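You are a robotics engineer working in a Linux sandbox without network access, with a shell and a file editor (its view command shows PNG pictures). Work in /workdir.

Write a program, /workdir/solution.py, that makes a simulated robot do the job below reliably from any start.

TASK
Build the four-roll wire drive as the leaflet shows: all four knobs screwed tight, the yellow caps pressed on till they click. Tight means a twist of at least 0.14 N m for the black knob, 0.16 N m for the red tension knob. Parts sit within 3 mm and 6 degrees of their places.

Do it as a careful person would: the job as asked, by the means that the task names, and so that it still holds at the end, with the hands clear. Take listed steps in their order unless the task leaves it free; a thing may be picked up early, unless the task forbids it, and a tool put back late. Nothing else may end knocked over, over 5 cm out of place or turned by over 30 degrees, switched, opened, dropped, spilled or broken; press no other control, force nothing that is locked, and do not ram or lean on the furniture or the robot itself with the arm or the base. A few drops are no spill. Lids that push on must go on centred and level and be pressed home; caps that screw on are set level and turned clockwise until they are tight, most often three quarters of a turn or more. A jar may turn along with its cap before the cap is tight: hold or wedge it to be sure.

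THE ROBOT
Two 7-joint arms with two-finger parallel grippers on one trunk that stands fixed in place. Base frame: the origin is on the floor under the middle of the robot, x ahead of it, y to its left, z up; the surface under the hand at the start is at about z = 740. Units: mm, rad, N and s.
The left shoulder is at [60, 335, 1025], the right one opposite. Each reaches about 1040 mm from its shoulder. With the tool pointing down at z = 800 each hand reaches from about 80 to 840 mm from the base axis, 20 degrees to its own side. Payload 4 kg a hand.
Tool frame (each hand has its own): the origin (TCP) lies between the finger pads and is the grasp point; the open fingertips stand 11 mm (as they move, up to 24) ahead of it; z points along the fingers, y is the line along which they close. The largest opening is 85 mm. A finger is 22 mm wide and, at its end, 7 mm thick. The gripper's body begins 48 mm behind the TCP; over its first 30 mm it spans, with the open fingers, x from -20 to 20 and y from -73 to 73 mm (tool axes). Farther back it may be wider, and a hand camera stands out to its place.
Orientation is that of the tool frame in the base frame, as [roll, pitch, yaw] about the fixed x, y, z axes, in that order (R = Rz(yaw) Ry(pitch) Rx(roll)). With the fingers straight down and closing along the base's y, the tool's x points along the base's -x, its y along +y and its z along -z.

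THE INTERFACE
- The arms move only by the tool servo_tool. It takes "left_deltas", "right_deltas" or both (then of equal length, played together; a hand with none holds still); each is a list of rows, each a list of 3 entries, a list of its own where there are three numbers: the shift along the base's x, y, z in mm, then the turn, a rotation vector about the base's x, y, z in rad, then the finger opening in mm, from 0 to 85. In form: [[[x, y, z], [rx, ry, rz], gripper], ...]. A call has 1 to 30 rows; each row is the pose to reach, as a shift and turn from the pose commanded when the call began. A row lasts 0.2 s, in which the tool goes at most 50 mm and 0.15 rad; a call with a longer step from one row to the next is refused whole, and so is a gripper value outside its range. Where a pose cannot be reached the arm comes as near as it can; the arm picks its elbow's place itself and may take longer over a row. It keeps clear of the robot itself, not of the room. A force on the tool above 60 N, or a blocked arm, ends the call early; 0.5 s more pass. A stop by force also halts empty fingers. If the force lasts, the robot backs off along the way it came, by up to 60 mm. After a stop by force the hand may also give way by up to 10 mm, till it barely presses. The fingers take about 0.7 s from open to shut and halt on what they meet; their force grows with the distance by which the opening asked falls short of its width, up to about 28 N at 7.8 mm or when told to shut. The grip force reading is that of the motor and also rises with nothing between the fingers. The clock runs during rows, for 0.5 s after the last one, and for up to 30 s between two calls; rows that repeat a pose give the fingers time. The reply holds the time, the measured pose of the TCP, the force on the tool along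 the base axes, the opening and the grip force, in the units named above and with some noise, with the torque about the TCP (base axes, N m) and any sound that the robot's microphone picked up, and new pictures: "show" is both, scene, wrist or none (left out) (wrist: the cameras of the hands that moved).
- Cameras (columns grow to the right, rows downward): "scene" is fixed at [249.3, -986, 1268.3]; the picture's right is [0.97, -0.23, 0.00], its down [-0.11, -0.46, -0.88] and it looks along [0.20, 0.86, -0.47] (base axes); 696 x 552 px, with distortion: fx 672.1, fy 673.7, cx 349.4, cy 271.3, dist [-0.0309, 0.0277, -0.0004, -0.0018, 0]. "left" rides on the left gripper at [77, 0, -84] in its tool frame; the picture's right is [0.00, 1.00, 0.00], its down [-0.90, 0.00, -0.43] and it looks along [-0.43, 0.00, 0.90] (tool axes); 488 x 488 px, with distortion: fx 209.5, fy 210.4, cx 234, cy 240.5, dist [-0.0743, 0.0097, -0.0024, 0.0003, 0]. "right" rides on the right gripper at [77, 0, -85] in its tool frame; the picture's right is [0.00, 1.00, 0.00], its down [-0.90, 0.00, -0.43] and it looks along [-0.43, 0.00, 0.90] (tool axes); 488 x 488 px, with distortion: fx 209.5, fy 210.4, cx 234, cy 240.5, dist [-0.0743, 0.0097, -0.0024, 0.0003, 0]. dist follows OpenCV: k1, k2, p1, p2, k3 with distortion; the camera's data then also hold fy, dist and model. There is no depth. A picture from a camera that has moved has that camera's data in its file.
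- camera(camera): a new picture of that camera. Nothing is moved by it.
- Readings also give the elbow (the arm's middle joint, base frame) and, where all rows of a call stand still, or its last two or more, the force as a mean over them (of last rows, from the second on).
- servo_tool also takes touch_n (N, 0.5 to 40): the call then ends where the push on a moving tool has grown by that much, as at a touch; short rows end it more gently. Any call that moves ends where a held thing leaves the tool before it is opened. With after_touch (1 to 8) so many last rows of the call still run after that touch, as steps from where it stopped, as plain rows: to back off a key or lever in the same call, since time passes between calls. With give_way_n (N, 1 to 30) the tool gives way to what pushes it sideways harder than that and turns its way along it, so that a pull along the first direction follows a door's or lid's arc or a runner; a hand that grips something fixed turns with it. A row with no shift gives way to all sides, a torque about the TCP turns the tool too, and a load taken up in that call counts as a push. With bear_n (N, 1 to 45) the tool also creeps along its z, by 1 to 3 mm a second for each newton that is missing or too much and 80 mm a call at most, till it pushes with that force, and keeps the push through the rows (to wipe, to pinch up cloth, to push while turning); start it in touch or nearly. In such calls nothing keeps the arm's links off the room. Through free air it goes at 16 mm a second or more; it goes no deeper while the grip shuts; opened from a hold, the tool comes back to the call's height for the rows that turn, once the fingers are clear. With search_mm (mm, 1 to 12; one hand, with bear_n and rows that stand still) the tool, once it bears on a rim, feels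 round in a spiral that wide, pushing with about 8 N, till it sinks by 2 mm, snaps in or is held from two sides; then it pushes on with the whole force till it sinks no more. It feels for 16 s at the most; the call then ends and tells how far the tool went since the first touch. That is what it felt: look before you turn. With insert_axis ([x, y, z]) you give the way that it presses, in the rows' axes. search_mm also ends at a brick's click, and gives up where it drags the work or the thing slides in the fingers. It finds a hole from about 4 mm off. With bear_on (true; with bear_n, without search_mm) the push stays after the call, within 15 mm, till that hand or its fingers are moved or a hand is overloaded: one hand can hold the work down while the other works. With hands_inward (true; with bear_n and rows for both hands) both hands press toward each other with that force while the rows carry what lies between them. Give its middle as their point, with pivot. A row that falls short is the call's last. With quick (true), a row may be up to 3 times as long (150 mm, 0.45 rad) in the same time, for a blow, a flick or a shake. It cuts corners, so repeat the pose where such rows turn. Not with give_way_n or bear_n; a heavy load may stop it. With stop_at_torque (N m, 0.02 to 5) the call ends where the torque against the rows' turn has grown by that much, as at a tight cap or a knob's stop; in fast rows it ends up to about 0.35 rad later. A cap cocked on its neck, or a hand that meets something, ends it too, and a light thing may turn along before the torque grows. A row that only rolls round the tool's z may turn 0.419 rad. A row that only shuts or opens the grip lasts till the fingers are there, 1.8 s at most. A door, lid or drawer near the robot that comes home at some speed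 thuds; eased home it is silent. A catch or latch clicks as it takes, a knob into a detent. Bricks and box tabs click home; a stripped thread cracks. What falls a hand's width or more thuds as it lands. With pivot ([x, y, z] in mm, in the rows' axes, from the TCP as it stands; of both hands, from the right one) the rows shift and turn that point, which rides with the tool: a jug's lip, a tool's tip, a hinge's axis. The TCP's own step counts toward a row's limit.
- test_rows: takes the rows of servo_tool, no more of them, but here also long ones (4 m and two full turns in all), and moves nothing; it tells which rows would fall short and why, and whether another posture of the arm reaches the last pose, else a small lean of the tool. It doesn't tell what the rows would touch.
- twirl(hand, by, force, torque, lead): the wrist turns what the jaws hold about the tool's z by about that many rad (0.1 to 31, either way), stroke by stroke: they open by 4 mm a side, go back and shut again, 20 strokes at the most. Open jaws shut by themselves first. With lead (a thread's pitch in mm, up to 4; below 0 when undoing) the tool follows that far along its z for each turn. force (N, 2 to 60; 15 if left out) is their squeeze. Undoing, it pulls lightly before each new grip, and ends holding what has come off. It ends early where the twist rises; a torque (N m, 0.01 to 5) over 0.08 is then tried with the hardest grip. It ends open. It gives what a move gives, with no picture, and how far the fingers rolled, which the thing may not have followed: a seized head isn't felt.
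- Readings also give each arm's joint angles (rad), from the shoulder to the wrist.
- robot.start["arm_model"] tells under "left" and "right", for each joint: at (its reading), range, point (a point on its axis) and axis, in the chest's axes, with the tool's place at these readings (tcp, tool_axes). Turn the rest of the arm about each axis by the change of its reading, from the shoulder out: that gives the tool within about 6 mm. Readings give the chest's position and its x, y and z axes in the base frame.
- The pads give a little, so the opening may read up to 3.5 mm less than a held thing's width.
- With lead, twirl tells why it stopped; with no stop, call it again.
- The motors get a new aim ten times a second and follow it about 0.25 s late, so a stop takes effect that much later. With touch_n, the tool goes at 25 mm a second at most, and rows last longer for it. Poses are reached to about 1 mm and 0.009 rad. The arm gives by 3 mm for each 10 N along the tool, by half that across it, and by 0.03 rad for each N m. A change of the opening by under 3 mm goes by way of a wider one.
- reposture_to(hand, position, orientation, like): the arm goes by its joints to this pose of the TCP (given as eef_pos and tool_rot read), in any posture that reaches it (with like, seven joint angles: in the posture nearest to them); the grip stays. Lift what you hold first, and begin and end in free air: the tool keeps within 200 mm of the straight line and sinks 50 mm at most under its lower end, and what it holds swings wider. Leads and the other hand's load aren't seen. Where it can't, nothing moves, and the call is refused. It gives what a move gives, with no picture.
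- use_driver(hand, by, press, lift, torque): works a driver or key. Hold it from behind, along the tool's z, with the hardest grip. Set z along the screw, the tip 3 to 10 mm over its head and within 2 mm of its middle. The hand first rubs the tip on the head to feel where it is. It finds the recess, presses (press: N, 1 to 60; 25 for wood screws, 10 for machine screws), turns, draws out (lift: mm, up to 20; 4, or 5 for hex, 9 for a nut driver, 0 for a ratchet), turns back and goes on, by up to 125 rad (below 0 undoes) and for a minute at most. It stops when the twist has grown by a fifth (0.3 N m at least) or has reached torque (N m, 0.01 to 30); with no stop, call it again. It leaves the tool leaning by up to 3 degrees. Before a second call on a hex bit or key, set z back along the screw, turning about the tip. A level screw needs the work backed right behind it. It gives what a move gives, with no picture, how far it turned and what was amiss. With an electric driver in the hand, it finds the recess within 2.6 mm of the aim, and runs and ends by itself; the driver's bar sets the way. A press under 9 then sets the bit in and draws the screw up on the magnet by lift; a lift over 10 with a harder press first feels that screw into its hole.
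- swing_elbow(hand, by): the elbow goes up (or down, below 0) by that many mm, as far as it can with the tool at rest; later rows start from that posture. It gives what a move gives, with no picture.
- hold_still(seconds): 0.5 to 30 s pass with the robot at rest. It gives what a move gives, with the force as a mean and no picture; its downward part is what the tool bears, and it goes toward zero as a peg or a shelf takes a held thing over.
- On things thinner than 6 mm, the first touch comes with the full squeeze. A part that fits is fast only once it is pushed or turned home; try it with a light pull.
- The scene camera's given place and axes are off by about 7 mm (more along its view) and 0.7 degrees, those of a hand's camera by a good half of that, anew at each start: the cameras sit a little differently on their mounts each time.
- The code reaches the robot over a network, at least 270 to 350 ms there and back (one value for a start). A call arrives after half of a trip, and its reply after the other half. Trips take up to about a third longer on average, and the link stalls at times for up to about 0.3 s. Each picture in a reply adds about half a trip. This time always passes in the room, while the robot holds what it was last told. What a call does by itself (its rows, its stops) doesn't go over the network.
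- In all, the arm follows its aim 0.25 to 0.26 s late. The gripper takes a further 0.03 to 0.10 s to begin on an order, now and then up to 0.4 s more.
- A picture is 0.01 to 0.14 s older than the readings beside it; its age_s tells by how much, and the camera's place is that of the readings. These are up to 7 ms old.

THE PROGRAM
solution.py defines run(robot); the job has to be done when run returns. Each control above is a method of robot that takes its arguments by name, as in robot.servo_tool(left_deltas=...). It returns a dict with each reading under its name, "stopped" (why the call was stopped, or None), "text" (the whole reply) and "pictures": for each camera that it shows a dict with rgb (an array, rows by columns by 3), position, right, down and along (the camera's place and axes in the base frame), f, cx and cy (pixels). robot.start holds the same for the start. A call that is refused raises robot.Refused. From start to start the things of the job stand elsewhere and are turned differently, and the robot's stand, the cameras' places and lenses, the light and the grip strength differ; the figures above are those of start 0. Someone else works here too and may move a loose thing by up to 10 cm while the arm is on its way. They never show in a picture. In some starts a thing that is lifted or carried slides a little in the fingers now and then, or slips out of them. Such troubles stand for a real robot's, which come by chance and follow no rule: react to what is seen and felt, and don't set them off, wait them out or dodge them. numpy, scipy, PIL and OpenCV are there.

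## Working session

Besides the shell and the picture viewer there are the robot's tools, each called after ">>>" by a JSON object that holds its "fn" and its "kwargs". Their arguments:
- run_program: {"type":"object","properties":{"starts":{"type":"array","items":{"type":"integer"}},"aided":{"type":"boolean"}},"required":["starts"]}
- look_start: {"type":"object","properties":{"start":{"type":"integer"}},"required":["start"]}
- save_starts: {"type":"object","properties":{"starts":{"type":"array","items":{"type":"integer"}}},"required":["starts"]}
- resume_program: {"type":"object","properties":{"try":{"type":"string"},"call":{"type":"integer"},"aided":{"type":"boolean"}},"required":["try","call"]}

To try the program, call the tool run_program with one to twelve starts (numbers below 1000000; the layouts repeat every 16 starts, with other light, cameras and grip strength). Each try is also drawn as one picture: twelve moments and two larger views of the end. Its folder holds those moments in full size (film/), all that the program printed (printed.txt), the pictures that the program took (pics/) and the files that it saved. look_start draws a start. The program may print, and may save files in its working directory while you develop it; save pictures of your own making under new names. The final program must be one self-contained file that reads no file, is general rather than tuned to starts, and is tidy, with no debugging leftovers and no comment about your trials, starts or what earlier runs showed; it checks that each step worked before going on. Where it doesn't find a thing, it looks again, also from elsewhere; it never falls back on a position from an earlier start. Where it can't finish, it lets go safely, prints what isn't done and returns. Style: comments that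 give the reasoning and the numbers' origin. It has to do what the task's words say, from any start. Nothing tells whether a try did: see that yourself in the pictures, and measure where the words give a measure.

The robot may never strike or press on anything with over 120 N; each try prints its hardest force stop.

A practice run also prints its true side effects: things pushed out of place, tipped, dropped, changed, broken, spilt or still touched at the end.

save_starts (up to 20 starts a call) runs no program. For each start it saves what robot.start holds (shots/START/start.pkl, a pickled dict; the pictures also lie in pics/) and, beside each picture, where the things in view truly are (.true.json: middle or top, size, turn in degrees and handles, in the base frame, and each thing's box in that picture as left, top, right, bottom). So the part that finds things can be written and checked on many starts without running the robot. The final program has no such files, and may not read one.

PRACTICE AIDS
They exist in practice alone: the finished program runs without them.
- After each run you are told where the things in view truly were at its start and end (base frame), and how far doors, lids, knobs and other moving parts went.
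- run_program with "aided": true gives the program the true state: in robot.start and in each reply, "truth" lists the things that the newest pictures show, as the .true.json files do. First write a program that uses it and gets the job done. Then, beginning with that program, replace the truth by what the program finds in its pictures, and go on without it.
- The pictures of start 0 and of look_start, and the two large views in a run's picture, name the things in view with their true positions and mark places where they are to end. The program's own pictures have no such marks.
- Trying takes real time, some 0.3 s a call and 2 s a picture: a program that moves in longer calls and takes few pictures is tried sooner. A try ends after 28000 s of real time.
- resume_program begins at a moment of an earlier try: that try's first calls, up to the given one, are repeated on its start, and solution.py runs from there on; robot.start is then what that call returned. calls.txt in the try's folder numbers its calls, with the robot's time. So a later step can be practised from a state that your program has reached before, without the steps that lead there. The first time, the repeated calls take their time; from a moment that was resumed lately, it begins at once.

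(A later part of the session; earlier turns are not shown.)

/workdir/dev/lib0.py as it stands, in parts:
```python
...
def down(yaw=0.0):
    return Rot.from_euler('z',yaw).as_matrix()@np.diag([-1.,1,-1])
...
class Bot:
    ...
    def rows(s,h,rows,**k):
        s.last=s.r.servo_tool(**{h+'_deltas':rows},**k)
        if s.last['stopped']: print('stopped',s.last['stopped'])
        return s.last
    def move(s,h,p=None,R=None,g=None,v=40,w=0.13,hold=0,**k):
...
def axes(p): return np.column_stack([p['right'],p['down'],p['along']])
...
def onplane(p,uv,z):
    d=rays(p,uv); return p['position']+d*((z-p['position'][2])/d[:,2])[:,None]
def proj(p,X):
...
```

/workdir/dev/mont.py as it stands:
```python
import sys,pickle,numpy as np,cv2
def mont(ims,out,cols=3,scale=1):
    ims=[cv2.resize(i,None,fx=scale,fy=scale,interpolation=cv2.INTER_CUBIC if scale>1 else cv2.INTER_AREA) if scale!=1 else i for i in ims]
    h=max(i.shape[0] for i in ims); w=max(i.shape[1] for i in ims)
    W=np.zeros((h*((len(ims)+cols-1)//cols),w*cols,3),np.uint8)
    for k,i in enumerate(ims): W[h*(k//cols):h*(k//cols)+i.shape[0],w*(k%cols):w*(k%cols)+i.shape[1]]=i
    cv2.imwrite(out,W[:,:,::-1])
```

View /workdir/pics/a.png

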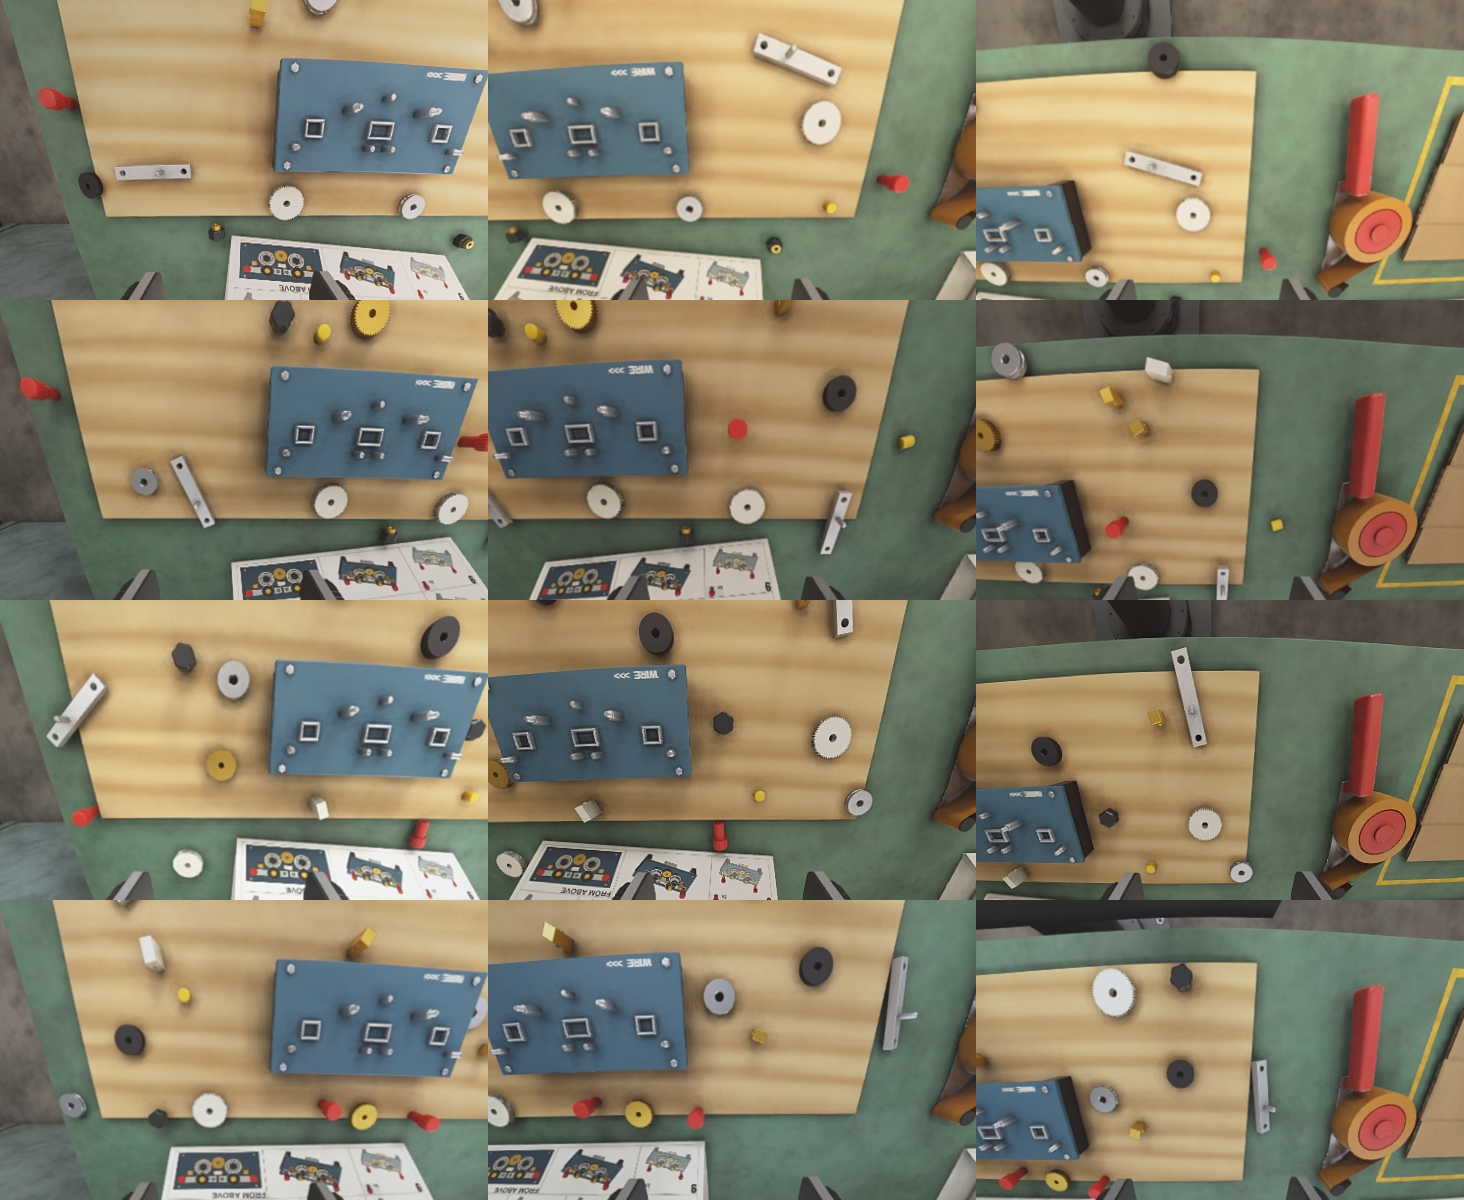

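```bash
mkdir -p /workdir/dev/src; cd /workdir/dev; cat > src/10_geometry.py <<'E'
# ---------------------------------------------------------------- geometry
# A pose is a 4 x 4 matrix. Lengths are in mm, angles in rad.

EX, EY, EZ = np.eye(3)


def norm(v):
    return float(np.linalg.norm(v))


def unit(v):
    v = np.asarray(v, float)
    return v / np.maximum(np.linalg.norm(v, axis=-1, keepdims=True), 1e-9)


def wrap(angle, period=2 * np.pi):
    return (angle + period / 2) % period - period / 2


def turn(rotvec):
    return Rotation.from_rotvec(rotvec).as_matrix()


def rotvec_of(rot):
    return Rotation.from_matrix(rot).as_rotvec()


def angle_between(a, b):
    return float(np.arccos(np.clip(unit(a) @ unit(b), -1, 1)))


def swing(a, b):
    """The shortest turn that takes direction a to direction b."""
    axis = np.cross(a, b)
    if norm(axis) < 1e-9:
        axis = np.cross(a, EX if abs(unit(a)[0]) < 0.9 else EY)
    return turn(unit(axis) * angle_between(a, b))


def pose_of(place=(0, 0, 0), rot=np.eye(3)):
    pose = np.eye(4)
    pose[:3, :3], pose[:3, 3] = rot, place
    return pose


def inverse(pose):
    return pose_of(-pose[:3, :3].T @ pose[:3, 3], pose[:3, :3].T)


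def apply(pose, points):
    return np.asarray(points, float) @ pose[:3, :3].T + pose[:3, 3]


def moved(pose, shift=(0, 0, 0), rot=np.eye(3)):
    """The pose shifted, and turned about its own origin, in base axes."""
    return pose_of(pose[:3, 3] + shift, rot @ pose[:3, :3])


def at_height(pose, z):
    return moved(pose, EZ * (z - pose[2, 3]))


def tilt_of(pose):
    return angle_between(pose[:3, 2], EZ)


class Solid:
    """A convex body: an outline, scaled to a list of (z, scale) levels."""

    def __init__(self, outline, levels, colour, at=(0, 0), spacing=2.0):
        self.colour = colour
        n, m = len(outline), len(levels)
        grid = np.array([np.c_[outline * s + at, np.full(n, z)] for z, s in levels])
        self.corners = grid.reshape(-1, 3)
        along = np.roll(grid, -1, 1) - grid
        sides = unit(np.cross(along[:-1], grid[1:] - grid[:-1])).reshape(-1, 3)
        self.normals = np.vstack([sides, -EZ, EZ])
        anchors = np.vstack([grid[:-1].reshape(-1, 3), grid[0, 0], grid[-1, 0]])
        self.offsets = np.sum(self.normals * anchors, 1)
        edges = []
        for j, k in itertools.product(range(m), range(n)):
            below = (j - 1) * n + k if j else len(sides)
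            above = j * n + k if j < m - 1 else len(sides) + 1
            edges.append((grid[j, k], along[j, k], below, above))
            if j < m - 1:
                edges.append((grid[j, k], grid[j + 1, k] - grid[j, k], above, j * n + (k - 1) % n))
        points, tangents, faces = [], [], []
        for start, span, a, b in edges:
            count = int(norm(span) / spacing + 0.63) or 1
            points += [start + span * (i + 0.5) / count for i in range(count)]
            tangents += [unit(span)] * count
            faces += [(a, b)] * count
        self.points, self.tangents, self.faces = map(np.array, (points, tangents, faces))
        pairs = self.normals[self.faces]
        self.outward = unit(pairs.sum(1))
        self.sharp = np.sum(pairs[:, 0] * pairs[:, 1], 1) < 0.3
        self.middle = self.corners.mean(0)
        self.radius = np.linalg.norm(self.corners - self.middle, axis=1).max()

    def entry(self, eye, points):
        """Where the rays from eye enter the body (1 is at the point), else inf."""
        rays = points - eye
        result = np.full(len(rays), np.inf)
        near = np.linalg.norm(np.cross(unit(rays), self.middle - eye), axis=1) < self.radius
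        slope = rays[near] @ self.normals.T
        slope[np.abs(slope) < 1e-9] = 1e-9
        t = (self.offsets - self.normals @ eye) / slope
        first = np.where(slope < 0, t, 0).max(1)
        last = np.where(slope > 0, t, np.inf).min(1)
        result[near] = np.where(first < last, first, np.inf)
        return result


def circle(n=24):
    angles = np.arange(n) * 2 * np.pi / n
    return np.c_[np.cos(angles), np.sin(angles)]


def rectangle(length, width):
    return np.array([[1, 1], [-1, 1], [-1, -1], [1, -1]]) * [length / 2, width / 2]


def lathe(levels, colour, at=(0, 0), n=24):
    """A turned body from (z, radius) levels."""
    return Solid(circle(n), levels, colour, at)


def block(length, width, low, high, colour, at=(0, 0), spacing=2.0):
    return Solid(rectangle(length, width), [(low, 1), (high, 1)], colour, at, spacing)


E
cat > head.py <<'E'
import itertools, re
import cv2
import numpy as np
from scipy import ndimage
from scipy.spatial.transform import Rotation
E
cat > fitplate.py <<'E'
exec(open('head.py').read()); exec(open('src/10_geometry.py').read())
import pickle,sys
from mont import mont
class V:
    def __init__(s,p,pose=None):
        s.p=p; s.given=pose_of(p['position'],Rotation.from_matrix(np.column_stack([p['right'],p['down'],p['along']])).as_matrix()) if pose is None else pose
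        s.im=p['rgb'].astype(np.float32); s.pose=s.given; s.k=np.zeros(4)
    def project(s,X):
        c=apply(inverse(s.pose),X); z=np.maximum(c[:,2],1); x=c[:,0]/z; y=c[:,1]/z; r=x*x+y*y; k1,k2,p1,p2,k3=s.p['dist']; k1=k1+s.k[3]*0.01
        f=1+r*(k1+r*(k2+r*k3))
        return np.c_[(s.p['f']+s.k[0])*(x*f+2*p1*x*y+p2*(r+2*x*x))+s.p['cx']+s.k[1],(s.p['fy']+s.k[0])*(y*f+p1*(r+2*y*y)+2*p2*x*y)+s.p['cy']+s.k[2]]
def edges(solids,T,v,crease=False):
    eye=apply(inverse(T),v.pose[:3,3]); I=[]; o=0; S=[]
    for s in solids:
        fr=(s.normals@eye>s.offsets)[s.faces]; sil=fr[:,0]!=fr[:,1]
        i=np.nonzero(sil|(fr.all(1)&s.sharp&crease))[0]
        for q in solids:
            if q is not s and len(i):
                t=q.entry(eye,s.points[i]); i=i[(t>0.995)&((t>9)|(q.colour!=s.colour))]
        I.append(i+o); o+=len(s.points); S.append(sil[i])
    I=np.concatenate(I); S=np.concatenate(S)
    X=apply(T,np.vstack([s.points for s in solids])[I]); t=np.vstack([s.tangents for s in solids])[I]@T[:3,:3].T; ow=np.vstack([s.outward for s in solids])[I]@T[:3,:3].T
    uv=v.project(X); d=v.project(X+t*.1)-uv; n=unit(d)[:,::-1]*[1,-1]; n*=np.sign(np.sum(n*(v.project(X+ow*.1)-uv),1))[:,None]
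    ok=(uv[:,0]>6)&(uv[:,0]<481)&(uv[:,1]>6)&(uv[:,1]<268)&(apply(inverse(v.pose),X)[:,2]>15)
    return I[ok],uv[ok],n[ok],S[ok]
def search(v,uv,n,reach):
    s=np.arange(-reach-1,reach+1.01,0.5); P=(uv[:,None]+n[:,None]*s[None,:,None]).astype(np.float32)
    c=cv2.remap(v.im,P[...,0],P[...,1],cv2.INTER_CUBIC); d=c[:,2:]-c[:,:-2]
    d=d-0.6*d.mean(2,keepdims=True)
    g=np.linalg.norm(d,axis=2); s=s[1:-1]
    k=1+np.argmax((g*np.exp(-0.5*(s/reach)**2))[:,1:-1]*((g[:,1:-1]>=g[:,2:])&(g[:,1:-1]>=g[:,:-2])),1); a=np.arange(len(k))
    sub=np.clip(0.5*(g[a,k-1]-g[a,k+1])/np.minimum(g[a,k-1]-2*g[a,k]+g[a,k+1],-1e-6),-.5,.5)
    return s[k]+sub*.5,np.clip(g[a,k]/15,0,1)
def bundle(views,build,par,free,reaches,crease=False,verbose=True):
    def state(par):
        M=pose_of([par['m'+k] for k in 'xyz'],turn(np.array([par['r'+k] for k in 'xyz'])/100))
        for v in views: v.pose=v.given@M; v.k=np.array([par.get(k,0) for k in ('f','cx','cy','k1')])
        return build(par)
    for reach in reaches:
        solids,T=state(par); obs=[]
        for v in views:
            I,uv,n,S=edges(solids,T,v,crease); r,w=search(v,uv,n,reach); obs.append((I,uv+n*r[:,None],n,w,S))
        def res(par):
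            solids,T=state(par); X=apply(T,np.vstack([s.points for s in solids]))
            return np.concatenate([np.sum((v.project(X[I])-t)*n,1)+par.get('dil',0)*S for v,(I,t,n,w,S) in zip(views,obs)])
        r0=res(par); J=np.column_stack([(res({**par,k:par[k]+1e-5})-r0)/1e-5 for k in free]); w0=np.concatenate([o[3] for o in obs]); d=np.zeros(len(free))
        for it in range(8):
            w=w0/(1+((r0+J@d)/(reach*0.15))**2); H=J.T@(J*w[:,None])+1e-3*np.eye(len(free)); d=-np.linalg.solve(H,J.T@(w*r0))
        for k,x in zip(free,d): par[k]+=x
    r=r0+J@d
    if verbose:
        print({k:round(float(par[k]),2) for k in free},'med',np.median(abs(r)).round(3))
        o=0; out=[]
        for v,(I,t,n,w_,S) in zip(views,obs):
            ww=w[o:o+len(I)]; out.append(np.linalg.lstsq(n*ww[:,None]**.5,r[o:o+len(I)]*ww**.5,rcond=None)[0].round(2).tolist()); o+=len(I)
        print('per view px shift',out)
    return state(par)
def draw(v,solids,T,sc=3,box=None,crease=False):
    I,uv,n,S=edges(solids,T,v,crease); im=cv2.resize(v.p['rgb'],None,fx=sc,fy=sc,interpolation=cv2.INTER_CUBIC)
    for u in (uv+.5)*sc-.5: cv2.circle(im,(int(round(u[0])),int(round(u[1]))),1,(0,255,0),-1)
    return im if box is None else im[box[1]*sc:box[3]*sc,box[0]*sc:box[2]*sc]
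def plate(p):
    S=[block(p['W'],p['L'],-p['th'],0,'blue',spacing=4.1)]
    for sg in (1,-1):
        S+=[block(p['sw'],p['sl'],0,p['sh'],'s',(p['sx'],sg*p['sy']))]
        S+=[lathe([(0,p['gr']),(p['gh']-1,p['gr']),(p['gh'],p['gr']-1)],'s',(p['gx'],sg*p['gy'])),lathe([(p['gh'],3),(p['gt']-1.5,3),(p['gt'],1.8)],'s',(p['gx'],sg*p['gy']))]
        S+=[lathe([(0,p['pr']),(p['vh']-3,p['pr']),(p['vh'],2.2)],'s',(p['vx'],sg*p['vy']))]
        S+=[lathe([(0,p['pr']),(p['dh']-1,p['pr']),(p['dh'],3.2)],'s',(p['dx'],sg*p['dy'])),lathe([(p['dh'],3),(p['dt']-1.5,3),(p['dt'],1.8)],'s',(p['dx'],sg*p['dy']))]
        for k in ('b1','b2'): S+=[lathe([(0,4),(3,4)],'s',(p[k],sg*p['by']),12)]
    S+=[block(p['sw'],p['ml'],0,p['sh'],'s',(p['sx'],0)),lathe([(0,p['pr']),(p['ph']-3,p['pr']),(p['ph'],2.2)],'s',(p['px'],0))]
    return S,pose_of([p['x'],p['y'],p['z']],turn(np.array([p['tx'],p['ty'],p['yaw']])/100))
if __name__=='__main__':
    L=pickle.load(open('../runs/003_start0/shots.pkl','rb'))
    par=dict(x=485,y=-60.5,z=798,yaw=0,tx=0,ty=0,mx=0,my=0,mz=0,rx=0,ry=0,rz=0,W=116,L=244,th=6,sw=19,sl=21,ml=30,sh=6,sx=10.5,sy=81,gr=5,gh=24,gt=36,gx=-8.5,gy=43,pr=4,vh=18,vx=31,vy=13,dh=14,dt=28,dx=31,dy=103,b1=51,b2=-49,by=108,ph=16,px=-23.5,dil=0,f=0,cx=0,cy=0,k1=0)
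    views=[V(p) for p in L[:10]]
    base='x y z yaw mx my mz rx ry rz W L'.split()
    bundle(views,plate,par,base,[8,5,3])
    allp=[k for k in par if k not in('f','cx','cy','k1','th','tx','ty')]
    bundle(views,plate,par,allp,[4,3,2])
    views=[V(p) for p in L[:20]]
    solids,T=bundle(views,plate,par,allp,[8,6,4,3,2])
    pickle.dump(par,open('plate0.pkl','wb'))
    mont([draw(views[i],solids,T,2,(44,20,444,280)) for i in (1,6,11,12)],'../pics/a.png',2)
    bundle(views,plate,par,allp+['f','cx','cy','k1','tx','ty'],[2,2])
E
time python3 fitplate.py
```

```text
{'x': 484.69, 'y': -60.05, 'z': 799.15, 'yaw': 0.4, 'mx': 0.77, 'my': -1.05, 'mz': -3.31, 'rx': -0.61, 'ry': 0.28, 'rz': -0.38, 'W': 117.16, 'L': 245.43} med 0.536
per view px shift [[0.02, -0.02], [-0.08, -0.04], [-0.03, 0.04], [0.01, -0.09], [0.01, 0.0], [0.02, 0.02], [0.03, 0.05], [-0.01, 0.02], [0.05, -0.08], [-0.02, 0.06]]
{'x': 485.05, 'y': -59.9, 'z': 798.95, 'yaw': 0.28, 'mx': 0.39, 'my': 0.21, 'mz': -5.95, 'rx': -0.46, 'ry': 0.41, 'rz': -0.21, 'W': 120.02, 'L': 250.3, 'sw': 19.58, 'sl': 18.47, 'ml': 30.49, 'sh': 7.3, 'sx': 10.04, 'sy': 83.69, 'gr': 5.04, 'gh': 24.44, 'gt': 34.4, 'gx': -10.27, 'gy': 45.08, 'pr': 3.66, 'vh': 20.29, 'vx': 30.17, 'vy': 12.63, 'dh': 14.93, 'dt': 28.97, 'dx': 30.59, 'dy': 103.97, 'b1': 52.94, 'b2': -50.27, 'by': 111.09, 'ph': 17.55, 'px': -23.72, 'dil': -0.33} med 0.277
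per view px shift [[-0.01, -0.06], [-0.06, -0.01], [-0.03, 0.08], [-0.01, -0.09], [0.01, 0.03], [0.02, -0.02], [-0.02, 0.04], [0.01, 0.01], [0.08, 0.0], [0.0, 0.02]]
{'x': 485.03, 'y': -60.0, 'z': 799.48, 'yaw': 0.06, 'mx': 0.58, 'my': -0.57, 'mz': -5.69, 'rx': -0.81, 'ry': 0.26, 'rz': -0.07, 'W': 119.34, 'L': 248.89, 'sw': 19.53, 'sl': 17.57, 'ml': 30.44, 'sh': 6.73, 'sx': 10.08, 'sy': 83.99, 'gr': 5.05, 'gh': 24.19, 'gt': 33.61, 'gx': -10.32, 'gy': 45.02, 'pr': 4.08, 'vh': 18.58, 'vx': 30.45, 'vy': 12.94, 'dh': 12.22, 'dt': 27.47, 'dx': 30.52, 'dy': 104.02, 'b1': 52.62, 'b2': -50.0, 'by': 110.41, 'ph': 16.61, 'px': -23.9, 'dil': -0.33} med 0.321
per view px shift [[-0.03, -0.08], [-0.03, -0.0], [-0.12, 0.1], [-0.0, -0.07], [-0.01, 0.06], [0.0, 0.04], [-0.02, 0.09], [0.05, -0.07], [0.05, 0.02], [-0.05, 0.17], [0.07, -0.05], [0.12, -0.06], [0.03, -0.09], [0.02, 0.02], [0.06, -0.02], [0.13, -0.16], [-0.12, 0.06], [0.15, 0.08], [-0.0, -0.06], [0.05, -0.03]]
{'x': 485.0, 'y': -59.99, 'z': 799.53, 'yaw': 0.08, 'mx': 0.58, 'my': -0.56, 'mz': -5.46, 'rx': -0.14, 'ry': 0.29, 'rz': -0.07, 'W': 119.53, 'L': 249.17, 'sw': 19.48, 'sl': 17.72, 'ml': 30.4, 'sh': 6.72, 'sx': 10.14, 'sy': 83.95, 'gr': 5.03, 'gh': 24.21, 'gt': 33.61, 'gx': -10.25, 'gy': 45.03, 'pr': 4.05, 'vh': 18.56, 'vx': 30.55, 'vy': 12.97, 'dh': 12.11, 'dt': 27.4, 'dx': 30.65, 'dy': 104.09, 'b1': 52.69, 'b2': -50.02, 'by': 110.51, 'ph': 16.65, 'px': -23.86, 'dil': -0.27, 'f': -0.3, 'cx': 0.05, 'cy': -1.59, 'k1': 0.06, 'tx': 0.06, 'ty': -0.05} med 0.299
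per view px shift [[-0.02, -0.09], [-0.04, -0.01], [-0.09, 0.09], [-0.02, -0.07], [-0.02, 0.03], [0.02, 0.04], [-0.02, 0.07], [0.04, -0.08], [0.05, 0.01], [-0.05, 0.16], [-0.0, -0.08], [0.1, -0.07], [0.02, -0.1], [0.03, 0.03], [0.1, 0.05], [0.15, -0.07], [-0.11, 0.12], [0.21, 0.08], [-0.01, -0.08], [0.05, -0.04]]
real	0m14.463s
user	0m15.574s
sys	0m0.104s
```

View /workdir/pics/a.png

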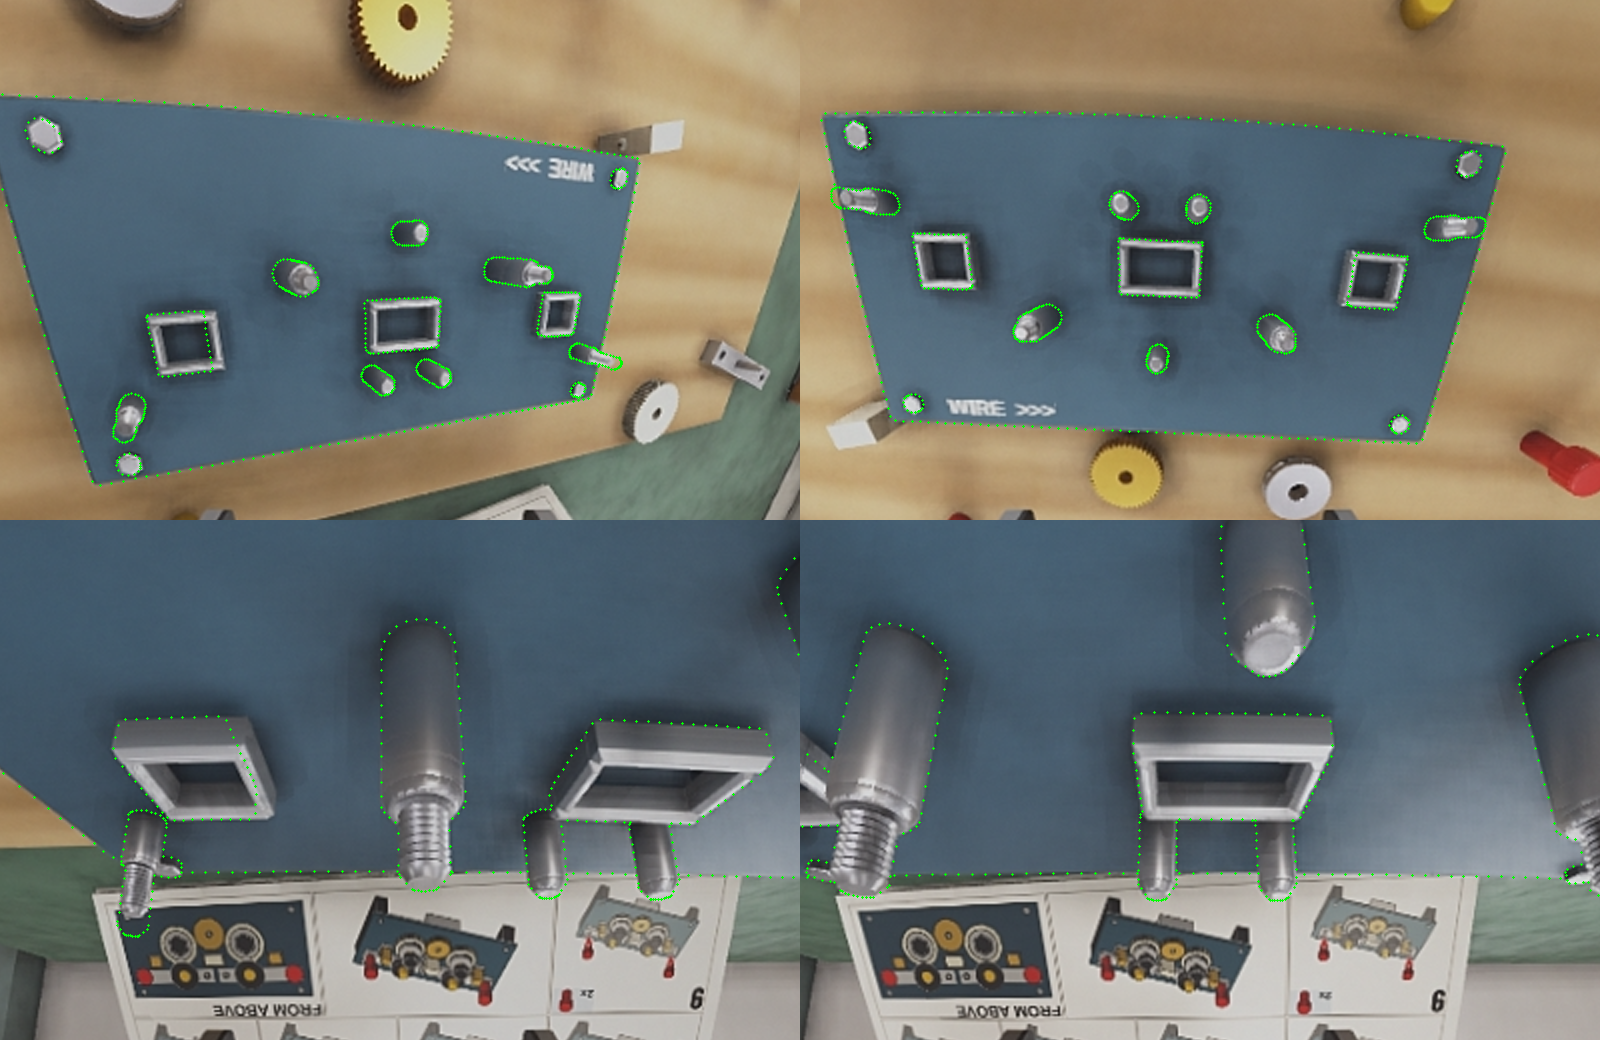

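```bash
cd /workdir/dev; cat > fit2.py <<'E'
from fitplate import *
L=pickle.load(open('../runs/003_start0/shots.pkl','rb'))
par=pickle.load(open('plate0.pkl','rb')); par.update(sy=82,sl=21.5,dt=23,b1=52,b2=-51,by=112,th=8)
views=[V(p) for p in L[:20]]
allp=[k for k in par if k not in('f','cx','cy','k1','th','tx','ty')]
bundle(views,plate,par,allp,[4,3,2,2])
pickle.dump(par,open('plate1.pkl','wb'))
cam={k:par[k] for k in 'mx my mz rx ry rz'.split()}
def P(p): return pose_of([p['x'],p['y'],p['z']],turn(np.array([p['tx'],p['ty'],0])/100)@turn(EZ*np.radians(p['yaw']))@p.get('R0',np.eye(3)))
ims=[]
def go(name,idx,build,init,free,reaches=(8,5,3,2,2),crease=True):
    q={**cam,'tx':0,'ty':0,'yaw':0,**init}; vs=[V(L[i]) for i in idx]; print(name)
    S,T=bundle(vs,lambda p:(build(p),P(p)),q,free.split(),reaches,crease)
    for v in vs[-2:]:
        u=v.project(apply(T,[[0,0,12]]))[0].astype(int); u=np.clip(u,80,400)
        ims.append(draw(v,S,T,2,(u[0]-65,u[1]-65,u[0]+65,u[1]+65),crease))
go('proll',(23,25,24),lambda p:[lathe([(0,p['r']),(p['h'],p['r'])],'k',n=48)],dict(x=440,y=-397,z=750,r=20,h=12),'x y z r h tx ty')
go('gear',(26,28,27),lambda p:[lathe([(0,p['r']),(p['h'],p['r'])],'k',n=48)],dict(x=459,y=-495,z=740,r=25,h=12),'x y z r h tx ty')
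go('arm',(29,30,31),lambda p:[block(p['l'],p['w'],0,p['h'],'s',spacing=2.1),lathe([(p['h'],p['r']),(p['t']-3,p['r']),(p['t'],2.2)],'p',(p['a'],0))],dict(x=574,y=-477,z=746.5,yaw=-151,tx=7,ty=-14,l=112,w=19,h=12,r=4,t=34,a=-14),'x y z yaw tx ty l w h r t a',(14,10,8,5,3,2,2))
go('red',(32,33,34),lambda p:[lathe([(0,p['r']),(p['h'],p['r'])],'r'),lathe([(p['h'],p['R']-1),(p['h']+1,p['R']),(p['t']-1,p['R']),(p['t'],p['R']-1)],'r')],dict(x=409,y=-291,z=750,r=8,h=28,R=11,t=46),'x y z r h R t',(14,10,8,5,3,2,2))
go('guide',(35,36),lambda p:[block(p['l'],p['w'],0,p['h'],'s',spacing=2.1)],dict(x=295,y=-303,z=750,yaw=177,l=15,w=13,h=36),'x y yaw l w h')
go('knob',(37,38,39,40,41),lambda p:[lathe([(0,p['r']),(p['h'],p['r'])],'r'),lathe([(p['h'],p['R']-2),(p['h']+2,p['R']),(p['t']-2,p['R']),(p['t'],p['R']-2)],'k',n=6)],dict(x=284,y=-199,z=753,R0=turn(-EY*np.pi/2)@turn(EZ*np.pi/2),r=7,h=8,R=14,t=24),'x y z yaw r h R t')
mont(ims,'../pics/a.png',6)
for s in (4,10):
  for r in pickle.load(open(f'../runs/004_start{s}/shots.pkl','rb'))[3:8]:
    p=r['pictures']['right']; T=pose_of(r['right_eef_pos'],Rotation.from_euler('xyz',r['right_tool_rot']).as_matrix()); M=inverse(T)@V(p).given
    print(M[:3,3].round(2),rotvec_of(M[:3,:3]).round(4))
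E
python3 fit2.py
```

```text
{'x': 485.05, 'y': -59.98, 'z': 799.56, 'yaw': 0.04, 'mx': 0.62, 'my': -0.42, 'mz': -5.76, 'rx': -0.74, 'ry': 0.25, 'rz': -0.06, 'W': 119.21, 'L': 248.91, 'sw': 19.5, 'sl': 21.65, 'ml': 30.41, 'sh': 6.63, 'sx': 10.07, 'sy': 81.98, 'gr': 5.03, 'gh': 24.22, 'gt': 33.62, 'gx': -10.36, 'gy': 45.01, 'pr': 4.06, 'vh': 18.57, 'vx': 30.44, 'vy': 12.95, 'dh': 12.13, 'dt': 23.49, 'dx': 30.56, 'dy': 104.09, 'b1': 52.52, 'b2': -50.02, 'by': 110.36, 'ph': 16.68, 'px': -23.99, 'dil': -0.28} med 0.287
per view px shift [[-0.02, -0.05], [-0.0, 0.0], [-0.14, 0.12], [-0.01, -0.06], [-0.02, 0.06], [-0.01, 0.03], [-0.02, 0.09], [0.07, -0.06], [0.05, 0.01], [-0.06, 0.15], [0.06, -0.03], [0.11, -0.05], [0.02, -0.08], [0.02, 0.02], [0.04, 0.0], [0.12, -0.17], [-0.15, 0.05], [0.4, 0.2], [-0.01, -0.08], [0.05, -0.1]]
proll
{'x': 440.32, 'y': -396.87, 'z': 750.15, 'r': 19.82, 'h': 11.36, 'tx': 0.07, 'ty': -0.37} med 0.185
per view px shift [[0.25, 0.19], [-0.03, -0.07], [-0.09, -0.03]]
gear
{'x': 458.95, 'y': -495.2, 'z': 742.85, 'r': 26.62, 'h': 8.88, 'tx': -1.04, 'ty': 1.16} med 0.535
per view px shift [[0.0, -0.06], [0.18, -0.01], [-0.07, 0.02]]
arm
{'x': 572.33, 'y': -475.67, 'z': 746.18, 'yaw': -151.07, 'tx': 16.31, 'ty': -0.28, 'l': 111.59, 'w': 18.87, 'h': 11.22, 'r': 3.92, 't': 31.26, 'a': -13.92} med 0.093
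per view px shift [[-0.02, 0.05], [0.01, -0.0], [0.01, -0.01]]
red
{'x': 406.6, 'y': -291.23, 'z': 749.06, 'r': 7.9, 'h': 28.07, 'R': 11.82, 't': 45.89} med 0.204
per view px shift [[-0.09, 0.15], [0.07, -0.01], [-0.05, -0.0]]
guide
{'x': 295.37, 'y': -303.15, 'yaw': 176.54, 'l': 14.98, 'w': 12.81, 'h': 35.69} med 0.169
per view px shift [[0.07, 0.08], [-0.03, -0.02]]
knob
{'x': 284.28, 'y': -199.21, 'z': 752.85, 'yaw': -0.21, 'r': 7.44, 'h': 7.19, 'R': 13.64, 't': 24.35} med 0.297
per view px shift [[-0.05, 0.11], [-0.05, 0.33], [-0.13, 0.08], [-0.13, -0.15], [-0.06, -0.02]]
[ 77.9   -0.12 -84.3 ] [-0.3495 -0.3493  1.5431]
[ 77.72  -0.17 -84.65] [-0.3489 -0.3498  1.5439]
[ 77.78  -0.19 -84.32] [-0.3499 -0.3502  1.5416]
[ 76.59  -0.57 -84.45] [-0.3494 -0.3478  1.5436]
[ 76.24   0.24 -84.55] [-0.3491 -0.3487  1.5419]
[ 76.6  -0.5 -84.2] [-0.349  -0.3492  1.5433]
[ 76.72  -0.52 -84.5 ] [-0.348  -0.3502  1.5415]
[ 76.64  -0.38 -84.05] [-0.3475 -0.3491  1.5424]
[ 7.612e+01 -7.000e-02 -8.445e+01] [-0.3492 -0.3487  1.5425]
[ 77.16   0.57 -84.35] [-0.3499 -0.3485  1.5429]
```

View /workdir/pics/a.png

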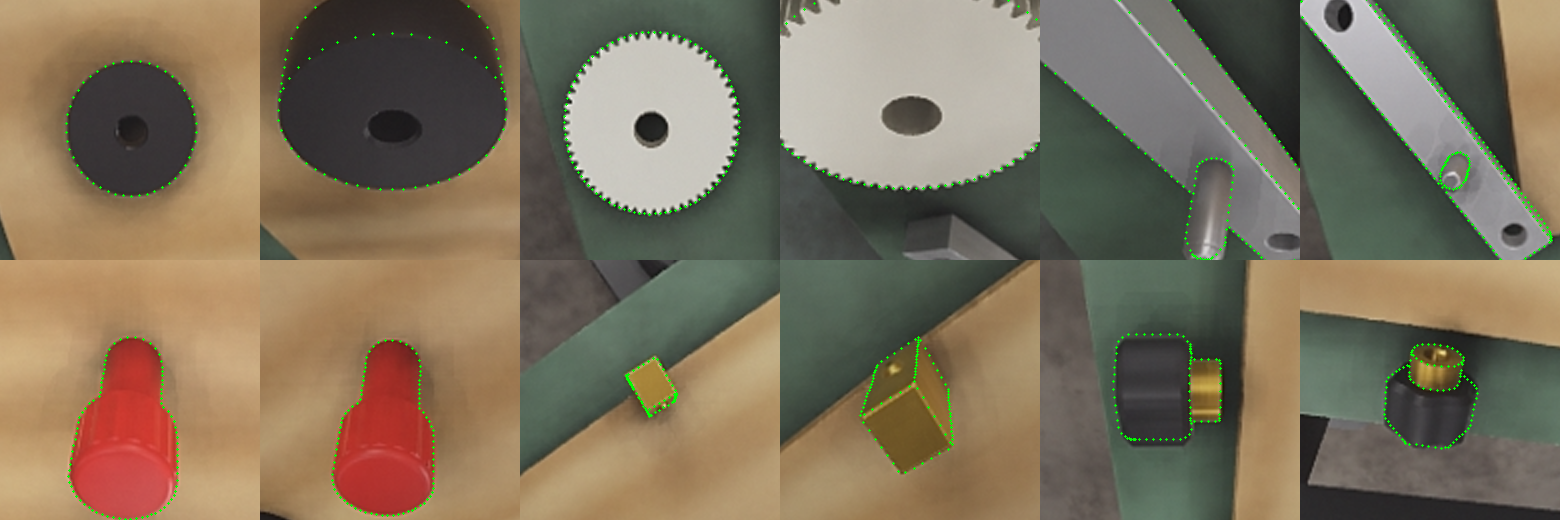

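```bash
cd /workdir
cat > dev/ex4.py <<'E'
def tilt(yaw,pitch=0,roll=0): return Rot.from_euler('ZYX',[yaw,-pitch,roll]).as_matrix()@down(0)
def tip(g): return 11+np.sqrt(57.5**2-(g/2-5.5)**2)-44
def run(robot):
    b=Bot(robot); out=open('log.txt','w'); log=[]
    known=set(k for k in robot.start)
    def rep(h,tag,goal=None):
        r=b.last; q,Q=b.pose(h)
        extra=[l for l in r['text'].split('\n') if l.split(':')[0] not in known and 'allow a turn' not in l]
        print(r['clock'],h[0],tag,q.round(1) if goal is None else ('err',(q-goal).round(1).tolist()),'F',r[h+'_ft_force'],'T',r[h+'_wrist_torque'],'g',r[h+'_finger_gap'],r[h+'_finger_force'],r['stopped'] or '',extra or '',[k for k in r if k not in known and 'allow' not in k] or '',file=out,flush=True)
        if r.get('pictures'): r['tag']=tag; log.append(r)
    def mv(h,p=None,R=None,g=None,tag='mv',**k):
        b.move(h,p,R,g,**k)
        if tag!='mv' or b.last['stopped'] or 'reach' in b.last['text']: rep(h,tag,None if p is None else np.array(p,float))
    def fine(h,p,R,**k):
        mv(h,p,R,tag='f0',hold=1); mv(h,p,R,tag='f1',hold=1,**k)
    O=np.array([485,-60,800.])
    def pick(h,xy,z,w,yaw,clear,tag):
        R=tilt(yaw); zz=z+clear+tip(w)
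        mv(h,[*xy,905],R,min(85,w+14)); mv(h,[*xy,zz+50],R,show='wrist',tag='pre '+tag)
        mv(h,[*xy,zz],R,v=15,tag='down'); mv(h,g=0,tag='shut'); mv(h,[*xy,905],R)
        return clear+tip(w)
    def over(h,xy,yaw,off,z,tag):
        R=tilt(yaw); mv(h,O+[*xy,105],R); fine(h,O+[*xy,z+off],R,show='wrist'); log[-1]['tag']='held '+tag; return R
    def release(h,w,tag):
        mv(h,g=w+7,tag='open'); p,R=b.pose(h); mv(h,[p[0],p[1],905],R,tag='placed '+tag,show='wrist')
    def park(h):
        sg=1 if h=='left' else -1
        mv(h,[400,sg*400-50,950],tilt(sg*1.57))
    H=np.pi/2
    park('left'); park('right'); h='right'
    off=pick(h,(459,-495.2),740,51,-H,3,'gear'); R=over(h,(-10.35,-45),-H,off,38,'gear')
    for d in ([.5,0,0],)*3+([-.5,0,0],)*3+([0,.5,0],)*3+([0,-.5,0],)*3:
        b.rows(h,[[d,[0,0,0],0]]*2); rep(h,f'step{d}')
    mv(h,O+[-10.35,-45,off-2],R,v=4,touch_n=8,tag='insert'); b.rows(h,[[[0,0,0],[0,0,0],0]]*2); rep(h,'still'); release(h,51,'gear'); park(h); h='left'
    off=pick(h,(589,196),750,51,H,3,'gear'); R=over(h,(-10.35,45),H,off,38,'gear')
    mv(h,O+[-10.35,45,off-2],R,v=4,touch_n=8,tag='insert'); release(h,51,'gear')
    off=pick(h,(378,-41),750,41,np.pi-.1,3,'pinion'); R=over(h,(-24,0),H,off,22,'pinion')
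    mv(h,O+[-24,0,off-2],R,v=4,touch_n=8,tag='insert'); release(h,41,'pinion')
    off=pick(h,(410,99),750,13,np.radians(102),18,'wguide'); R=over(h,(10.1,0),H,off,16,'wguide')
    mv(h,O+[10.1,0,off-2],R,v=4,touch_n=8,tag='insert'); b.rows(h,[[[0,0,0],[0,0,0],0]]*6,bear_n=12); rep(h,'bear',O+[10.1,0,off]); release(h,13,'wguide')
    off=pick(h,(560,310),750,19,np.radians(71),3,'arm'); R=over(h,(30.5,58.5),H,off,30,'arm')
    mv(h,O+[30.5,58.5,off-2],R,v=4,touch_n=8,tag='insert'); b.rows(h,[[[0,0,0],[0,0,0],0]]*6,bear_n=12); rep(h,'bear',O+[30.5,58.5,off]); release(h,16,'arm')
    off=pick(h,(372,-144),750,40,np.pi-.1,3,'roll'); R=over(h,(-10.35,45),H,off,40,'roll')
    mv(h,O+[-10.35,45,12+off-2],R,v=4,touch_n=8,tag='insert'); release(h,40,'roll'); park(h); h='right'
    off=pick(h,(440.3,-397),750,40,-3.1,3,'proll'); R=over(h,(30.5,45),-3.1,off,40,'proll')
    mv(h,O+[30.5,45,12+off-2],R,v=4,touch_n=8,tag='insert'); release(h,40,'proll')
    off=pick(h,(264,-99),740,16,-3.1,5,'cap'); R=over(h,(30.5,45),-3.1,off,40,'cap')
    mv(h,O+[30.5,45,24+off-2],R,v=4,touch_n=5,tag='insert'); b.rows(h,[[[0,0,0],[0,0,0],0]]*8,bear_n=25); rep(h,'bear',O+[30.5,45,24+off]); release(h,16,'cap'); park(h); h='left'
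    for xy,w,cl,to,z0,zt,tag,tq in (((300,206),27,10,(-10.35,45),24,33.5,'knob',0.2),((330,72),23,30,(30.5,104),12,23.5,'red',0.22)):
        off=pick(h,xy,750,w,H,cl,tag); R=over(h,to,H,off,zt+6,tag); G=O+[*to,z0+off]
        mv(h,G,R,v=4,touch_n=5,tag='insert'); b.rows(h,[[[0,0,0],[0,0,0],0]]*4,bear_n=8); rep(h,'bear',G)
        for i in range(2):
            b.last=robot.twirl(hand=h,by=25,force=15,torque=tq,lead=1.0); rep(h,'twirl',G)
        release(h,w,tag)
    pickle.dump(log,open('shots.pkl','wb'))
E
cat dev/lib0.py dev/ex4.py > solution.py
```

```text
(no output)
```

>>> {"fn": "run_program", "kwargs": {"starts": [0,16], "aided": true}}

```text
start 0: the program ran to its end; ended at 502 s after 137 calls; force stops 0; side effects: none; picture: runs/005_start0/film.png
truly, at the start (base frame, mm): brass pinion middle [378.0, -41.0, 756.0], turned 178.0 degrees; white wire guide middle [410.0, 99.0, 768.0], turned 102.0 degrees; white gear middle [589.0, 196.0, 756.0], turned 36.0 degrees; grooved drive roll middle [372.0, -144.0, 756.0], turned 147.0 degrees; pressure arm middle [560.0, 310.0, 767.0], turned 71.0 degrees; black pressure roll middle [274.0, 91.0, 751.0], turned -28.0 degrees; brass wire guide middle [372.0, 321.0, 768.0], turned -176.0 degrees; white gear middle [459.0, -495.0, 746.0], turned 171.0 degrees; grooved drive roll middle [546.0, -342.0, 756.0], turned 87.0 degrees; pressure arm middle [572.0, -478.0, 763.0], turned -151.0 degrees; black pressure roll middle [440.0, -397.0, 756.0], turned -8.0 degrees; brass wire guide middle [295.0, -303.0, 768.0], turned 177.0 degrees; black knob middle [300.0, 206.0, 762.0], turned -150.0 degrees; yellow axle cap middle [264.0, -99.0, 748.0], turned -125.0 degrees; red tension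 knob middle [330.0, 72.0, 773.0], turned 109.0 degrees; black knob middle [272.0, -199.0, 753.0], turned 90.0 degrees
truly, at the end (base frame, mm): brass pinion middle [462.0, -60.0, 806.0], turned 95.0 degrees; white wire guide middle [496.0, -60.0, 818.0], turned 90.0 degrees; white gear middle [476.0, -14.0, 806.0], turned 37.0 degrees; grooved drive roll middle [476.0, -15.0, 818.0], turned 61.0 degrees; pressure arm middle [516.0, -1.0, 817.0], turned 90.0 degrees; black pressure roll middle [273.0, 91.0, 751.0], turned -29.0 degrees; brass wire guide middle [372.0, 321.0, 768.0], turned -176.0 degrees; white gear middle [475.0, -105.0, 806.0], turned 171.0 degrees; grooved drive roll middle [546.0, -342.0, 756.0], turned 87.0 degrees; pressure arm middle [572.0, -479.0, 762.0], turned -152.0 degrees; black pressure roll middle [517.0, -15.0, 818.0], turned -9.0 degrees; brass wire guide middle [295.0, -303.0, 768.0], turned 177.0 degrees; black knob middle [475.0, -15.0, 838.0], turned 66.0 degrees; yellow axle cap middle [516.0, -15.0, 832.0], turned -119.0 degrees; red tension knob middle [516.0, 44.0, 836.0], turned 150.0 degrees; black knob middle [272.0, -199.0, 753.0], turned 90.0 degrees
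stopped stopped in row 7 (left hand): the force on the tool changed by as much as was asked; the commanded pose now lies on the row's line, as far along as the tool got
stopped stopped in row 5 (left hand): the force on the tool changed by as much as was asked; the commanded pose now lies on the row's line, as far along as the tool got
stopped stopped in row 7 (left hand): the force on the tool changed by as much as was asked; the commanded pose now lies on the row's line, as far along as the tool got
stopped stopped in row 5 (right hand): the force on the tool changed by as much as was asked; the commanded pose now lies on the row's line, as far along as the tool got
stopped stopped in row 4 (left hand): the force on the tool changed by as much as was asked; the commanded pose now lies on the row's line, as far along as the tool got
stopped stopped in row 5 (left hand): the force on the tool changed by as much as was asked; the commanded pose now lies on the row's line, as far along as the tool got

start 16: the program ran to its end; ended at 520 s after 137 calls; force stops 0; side effects: none; picture: runs/005_start16/film.png
truly, at the start (base frame, mm): brass pinion middle [378.0, -41.0, 756.0], turned 178.0 degrees; white wire guide middle [410.0, 99.0, 768.0], turned 102.0 degrees; white gear middle [589.0, 196.0, 756.0], turned 36.0 degrees; grooved drive roll middle [372.0, -144.0, 756.0], turned 147.0 degrees; pressure arm middle [560.0, 310.0, 767.0], turned 71.0 degrees; black pressure roll middle [274.0, 91.0, 751.0], turned -28.0 degrees; brass wire guide middle [372.0, 321.0, 768.0], turned -176.0 degrees; white gear middle [459.0, -495.0, 746.0], turned 171.0 degrees; grooved drive roll middle [546.0, -342.0, 756.0], turned 87.0 degrees;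 pressure arm middle [572.0, -478.0, 763.0], turned -151.0 degrees; black pressure roll middle [440.0, -397.0, 756.0], turned -8.0 degrees; brass wire guide middle [295.0, -303.0, 768.0], turned 177.0 degrees; black knob middle [300.0, 206.0, 762.0], turned -150.0 degrees; yellow axle cap middle [264.0, -99.0, 748.0], turned -125.0 degrees; red tension knob middle [330.0, 72.0, 773.0], turned 109.0 degrees; black knob middle [272.0, -199.0, 753.0], turned 90.0 degrees
truly, at the end (base frame, mm): brass pinion middle [461.0, -60.0, 806.0], turned 95.0 degrees; white wire guide middle [496.0, -60.0, 818.0], turned 90.0 degrees; white gear middle [475.0, -15.0, 806.0], turned 33.0 degrees; grooved drive roll middle [475.0, -15.0, 818.0], turned 62.0 degrees; pressure arm middle [516.0, -1.0, 817.0], turned 90.0 degrees; black pressure roll middle [273.0, 91.0, 751.0], turned -29.0 degrees; brass wire guide middle [372.0, 321.0, 768.0], turned -176.0 degrees; white gear middle [438.0, -488.0, 746.0], turned 167.0 degrees; grooved drive roll middle [546.0, -342.0, 756.0], turned 87.0 degrees; pressure arm middle [572.0, -479.0, 762.0], turned -152.0 degrees; black pressure roll middle [516.0, -15.0, 818.0], turned -8.0 degrees; brass wire guide middle [295.0, -303.0, 768.0], turned 177.0 degrees; black knob middle [475.0, -15.0, 838.0], turned -120.0 degrees; yellow axle cap middle [516.0, -15.0, 832.0], turned -124.0 degrees; red tension knob middle [516.0, 44.0, 836.0], turned 151.0 degrees; black knob middle [272.0, -199.0, 753.0], turned 90.0 degrees
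stopped stopped in row 4 (right hand): the force on the tool changed by as much as was asked; the commanded pose now lies on the row's line, as far along as the tool got
stopped stopped in row 6 (left hand): the force on the tool changed by as much as was asked; the commanded pose now lies on the row's line, as far along as the tool got
stopped stopped in row 6 (left hand): the force on the tool changed by as much as was asked; the commanded pose now lies on the row's line, as far along as the tool got
stopped stopped in row 5 (left hand): the force on the tool changed by as much as was asked; the commanded pose now lies on the row's line, as far along as the tool got
stopped stopped in row 8 (right hand): the force on the tool changed by as much as was asked; the commanded pose now lies on the row's line, as far along as the tool got
stopped stopped in row 5 (right hand): the force on the tool changed by as much as was asked; the commanded pose now lies on the row's line, as far along as the tool got
stopped stopped in row 4 (left hand): the force on the tool changed by as much as was asked; the commanded pose now lies on the row's line, as far along as the tool got
stopped stopped in row 5 (left hand): the force on the tool changed by as much as was asked; the commanded pose now lies on the row's line, as far along as the tool got
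```

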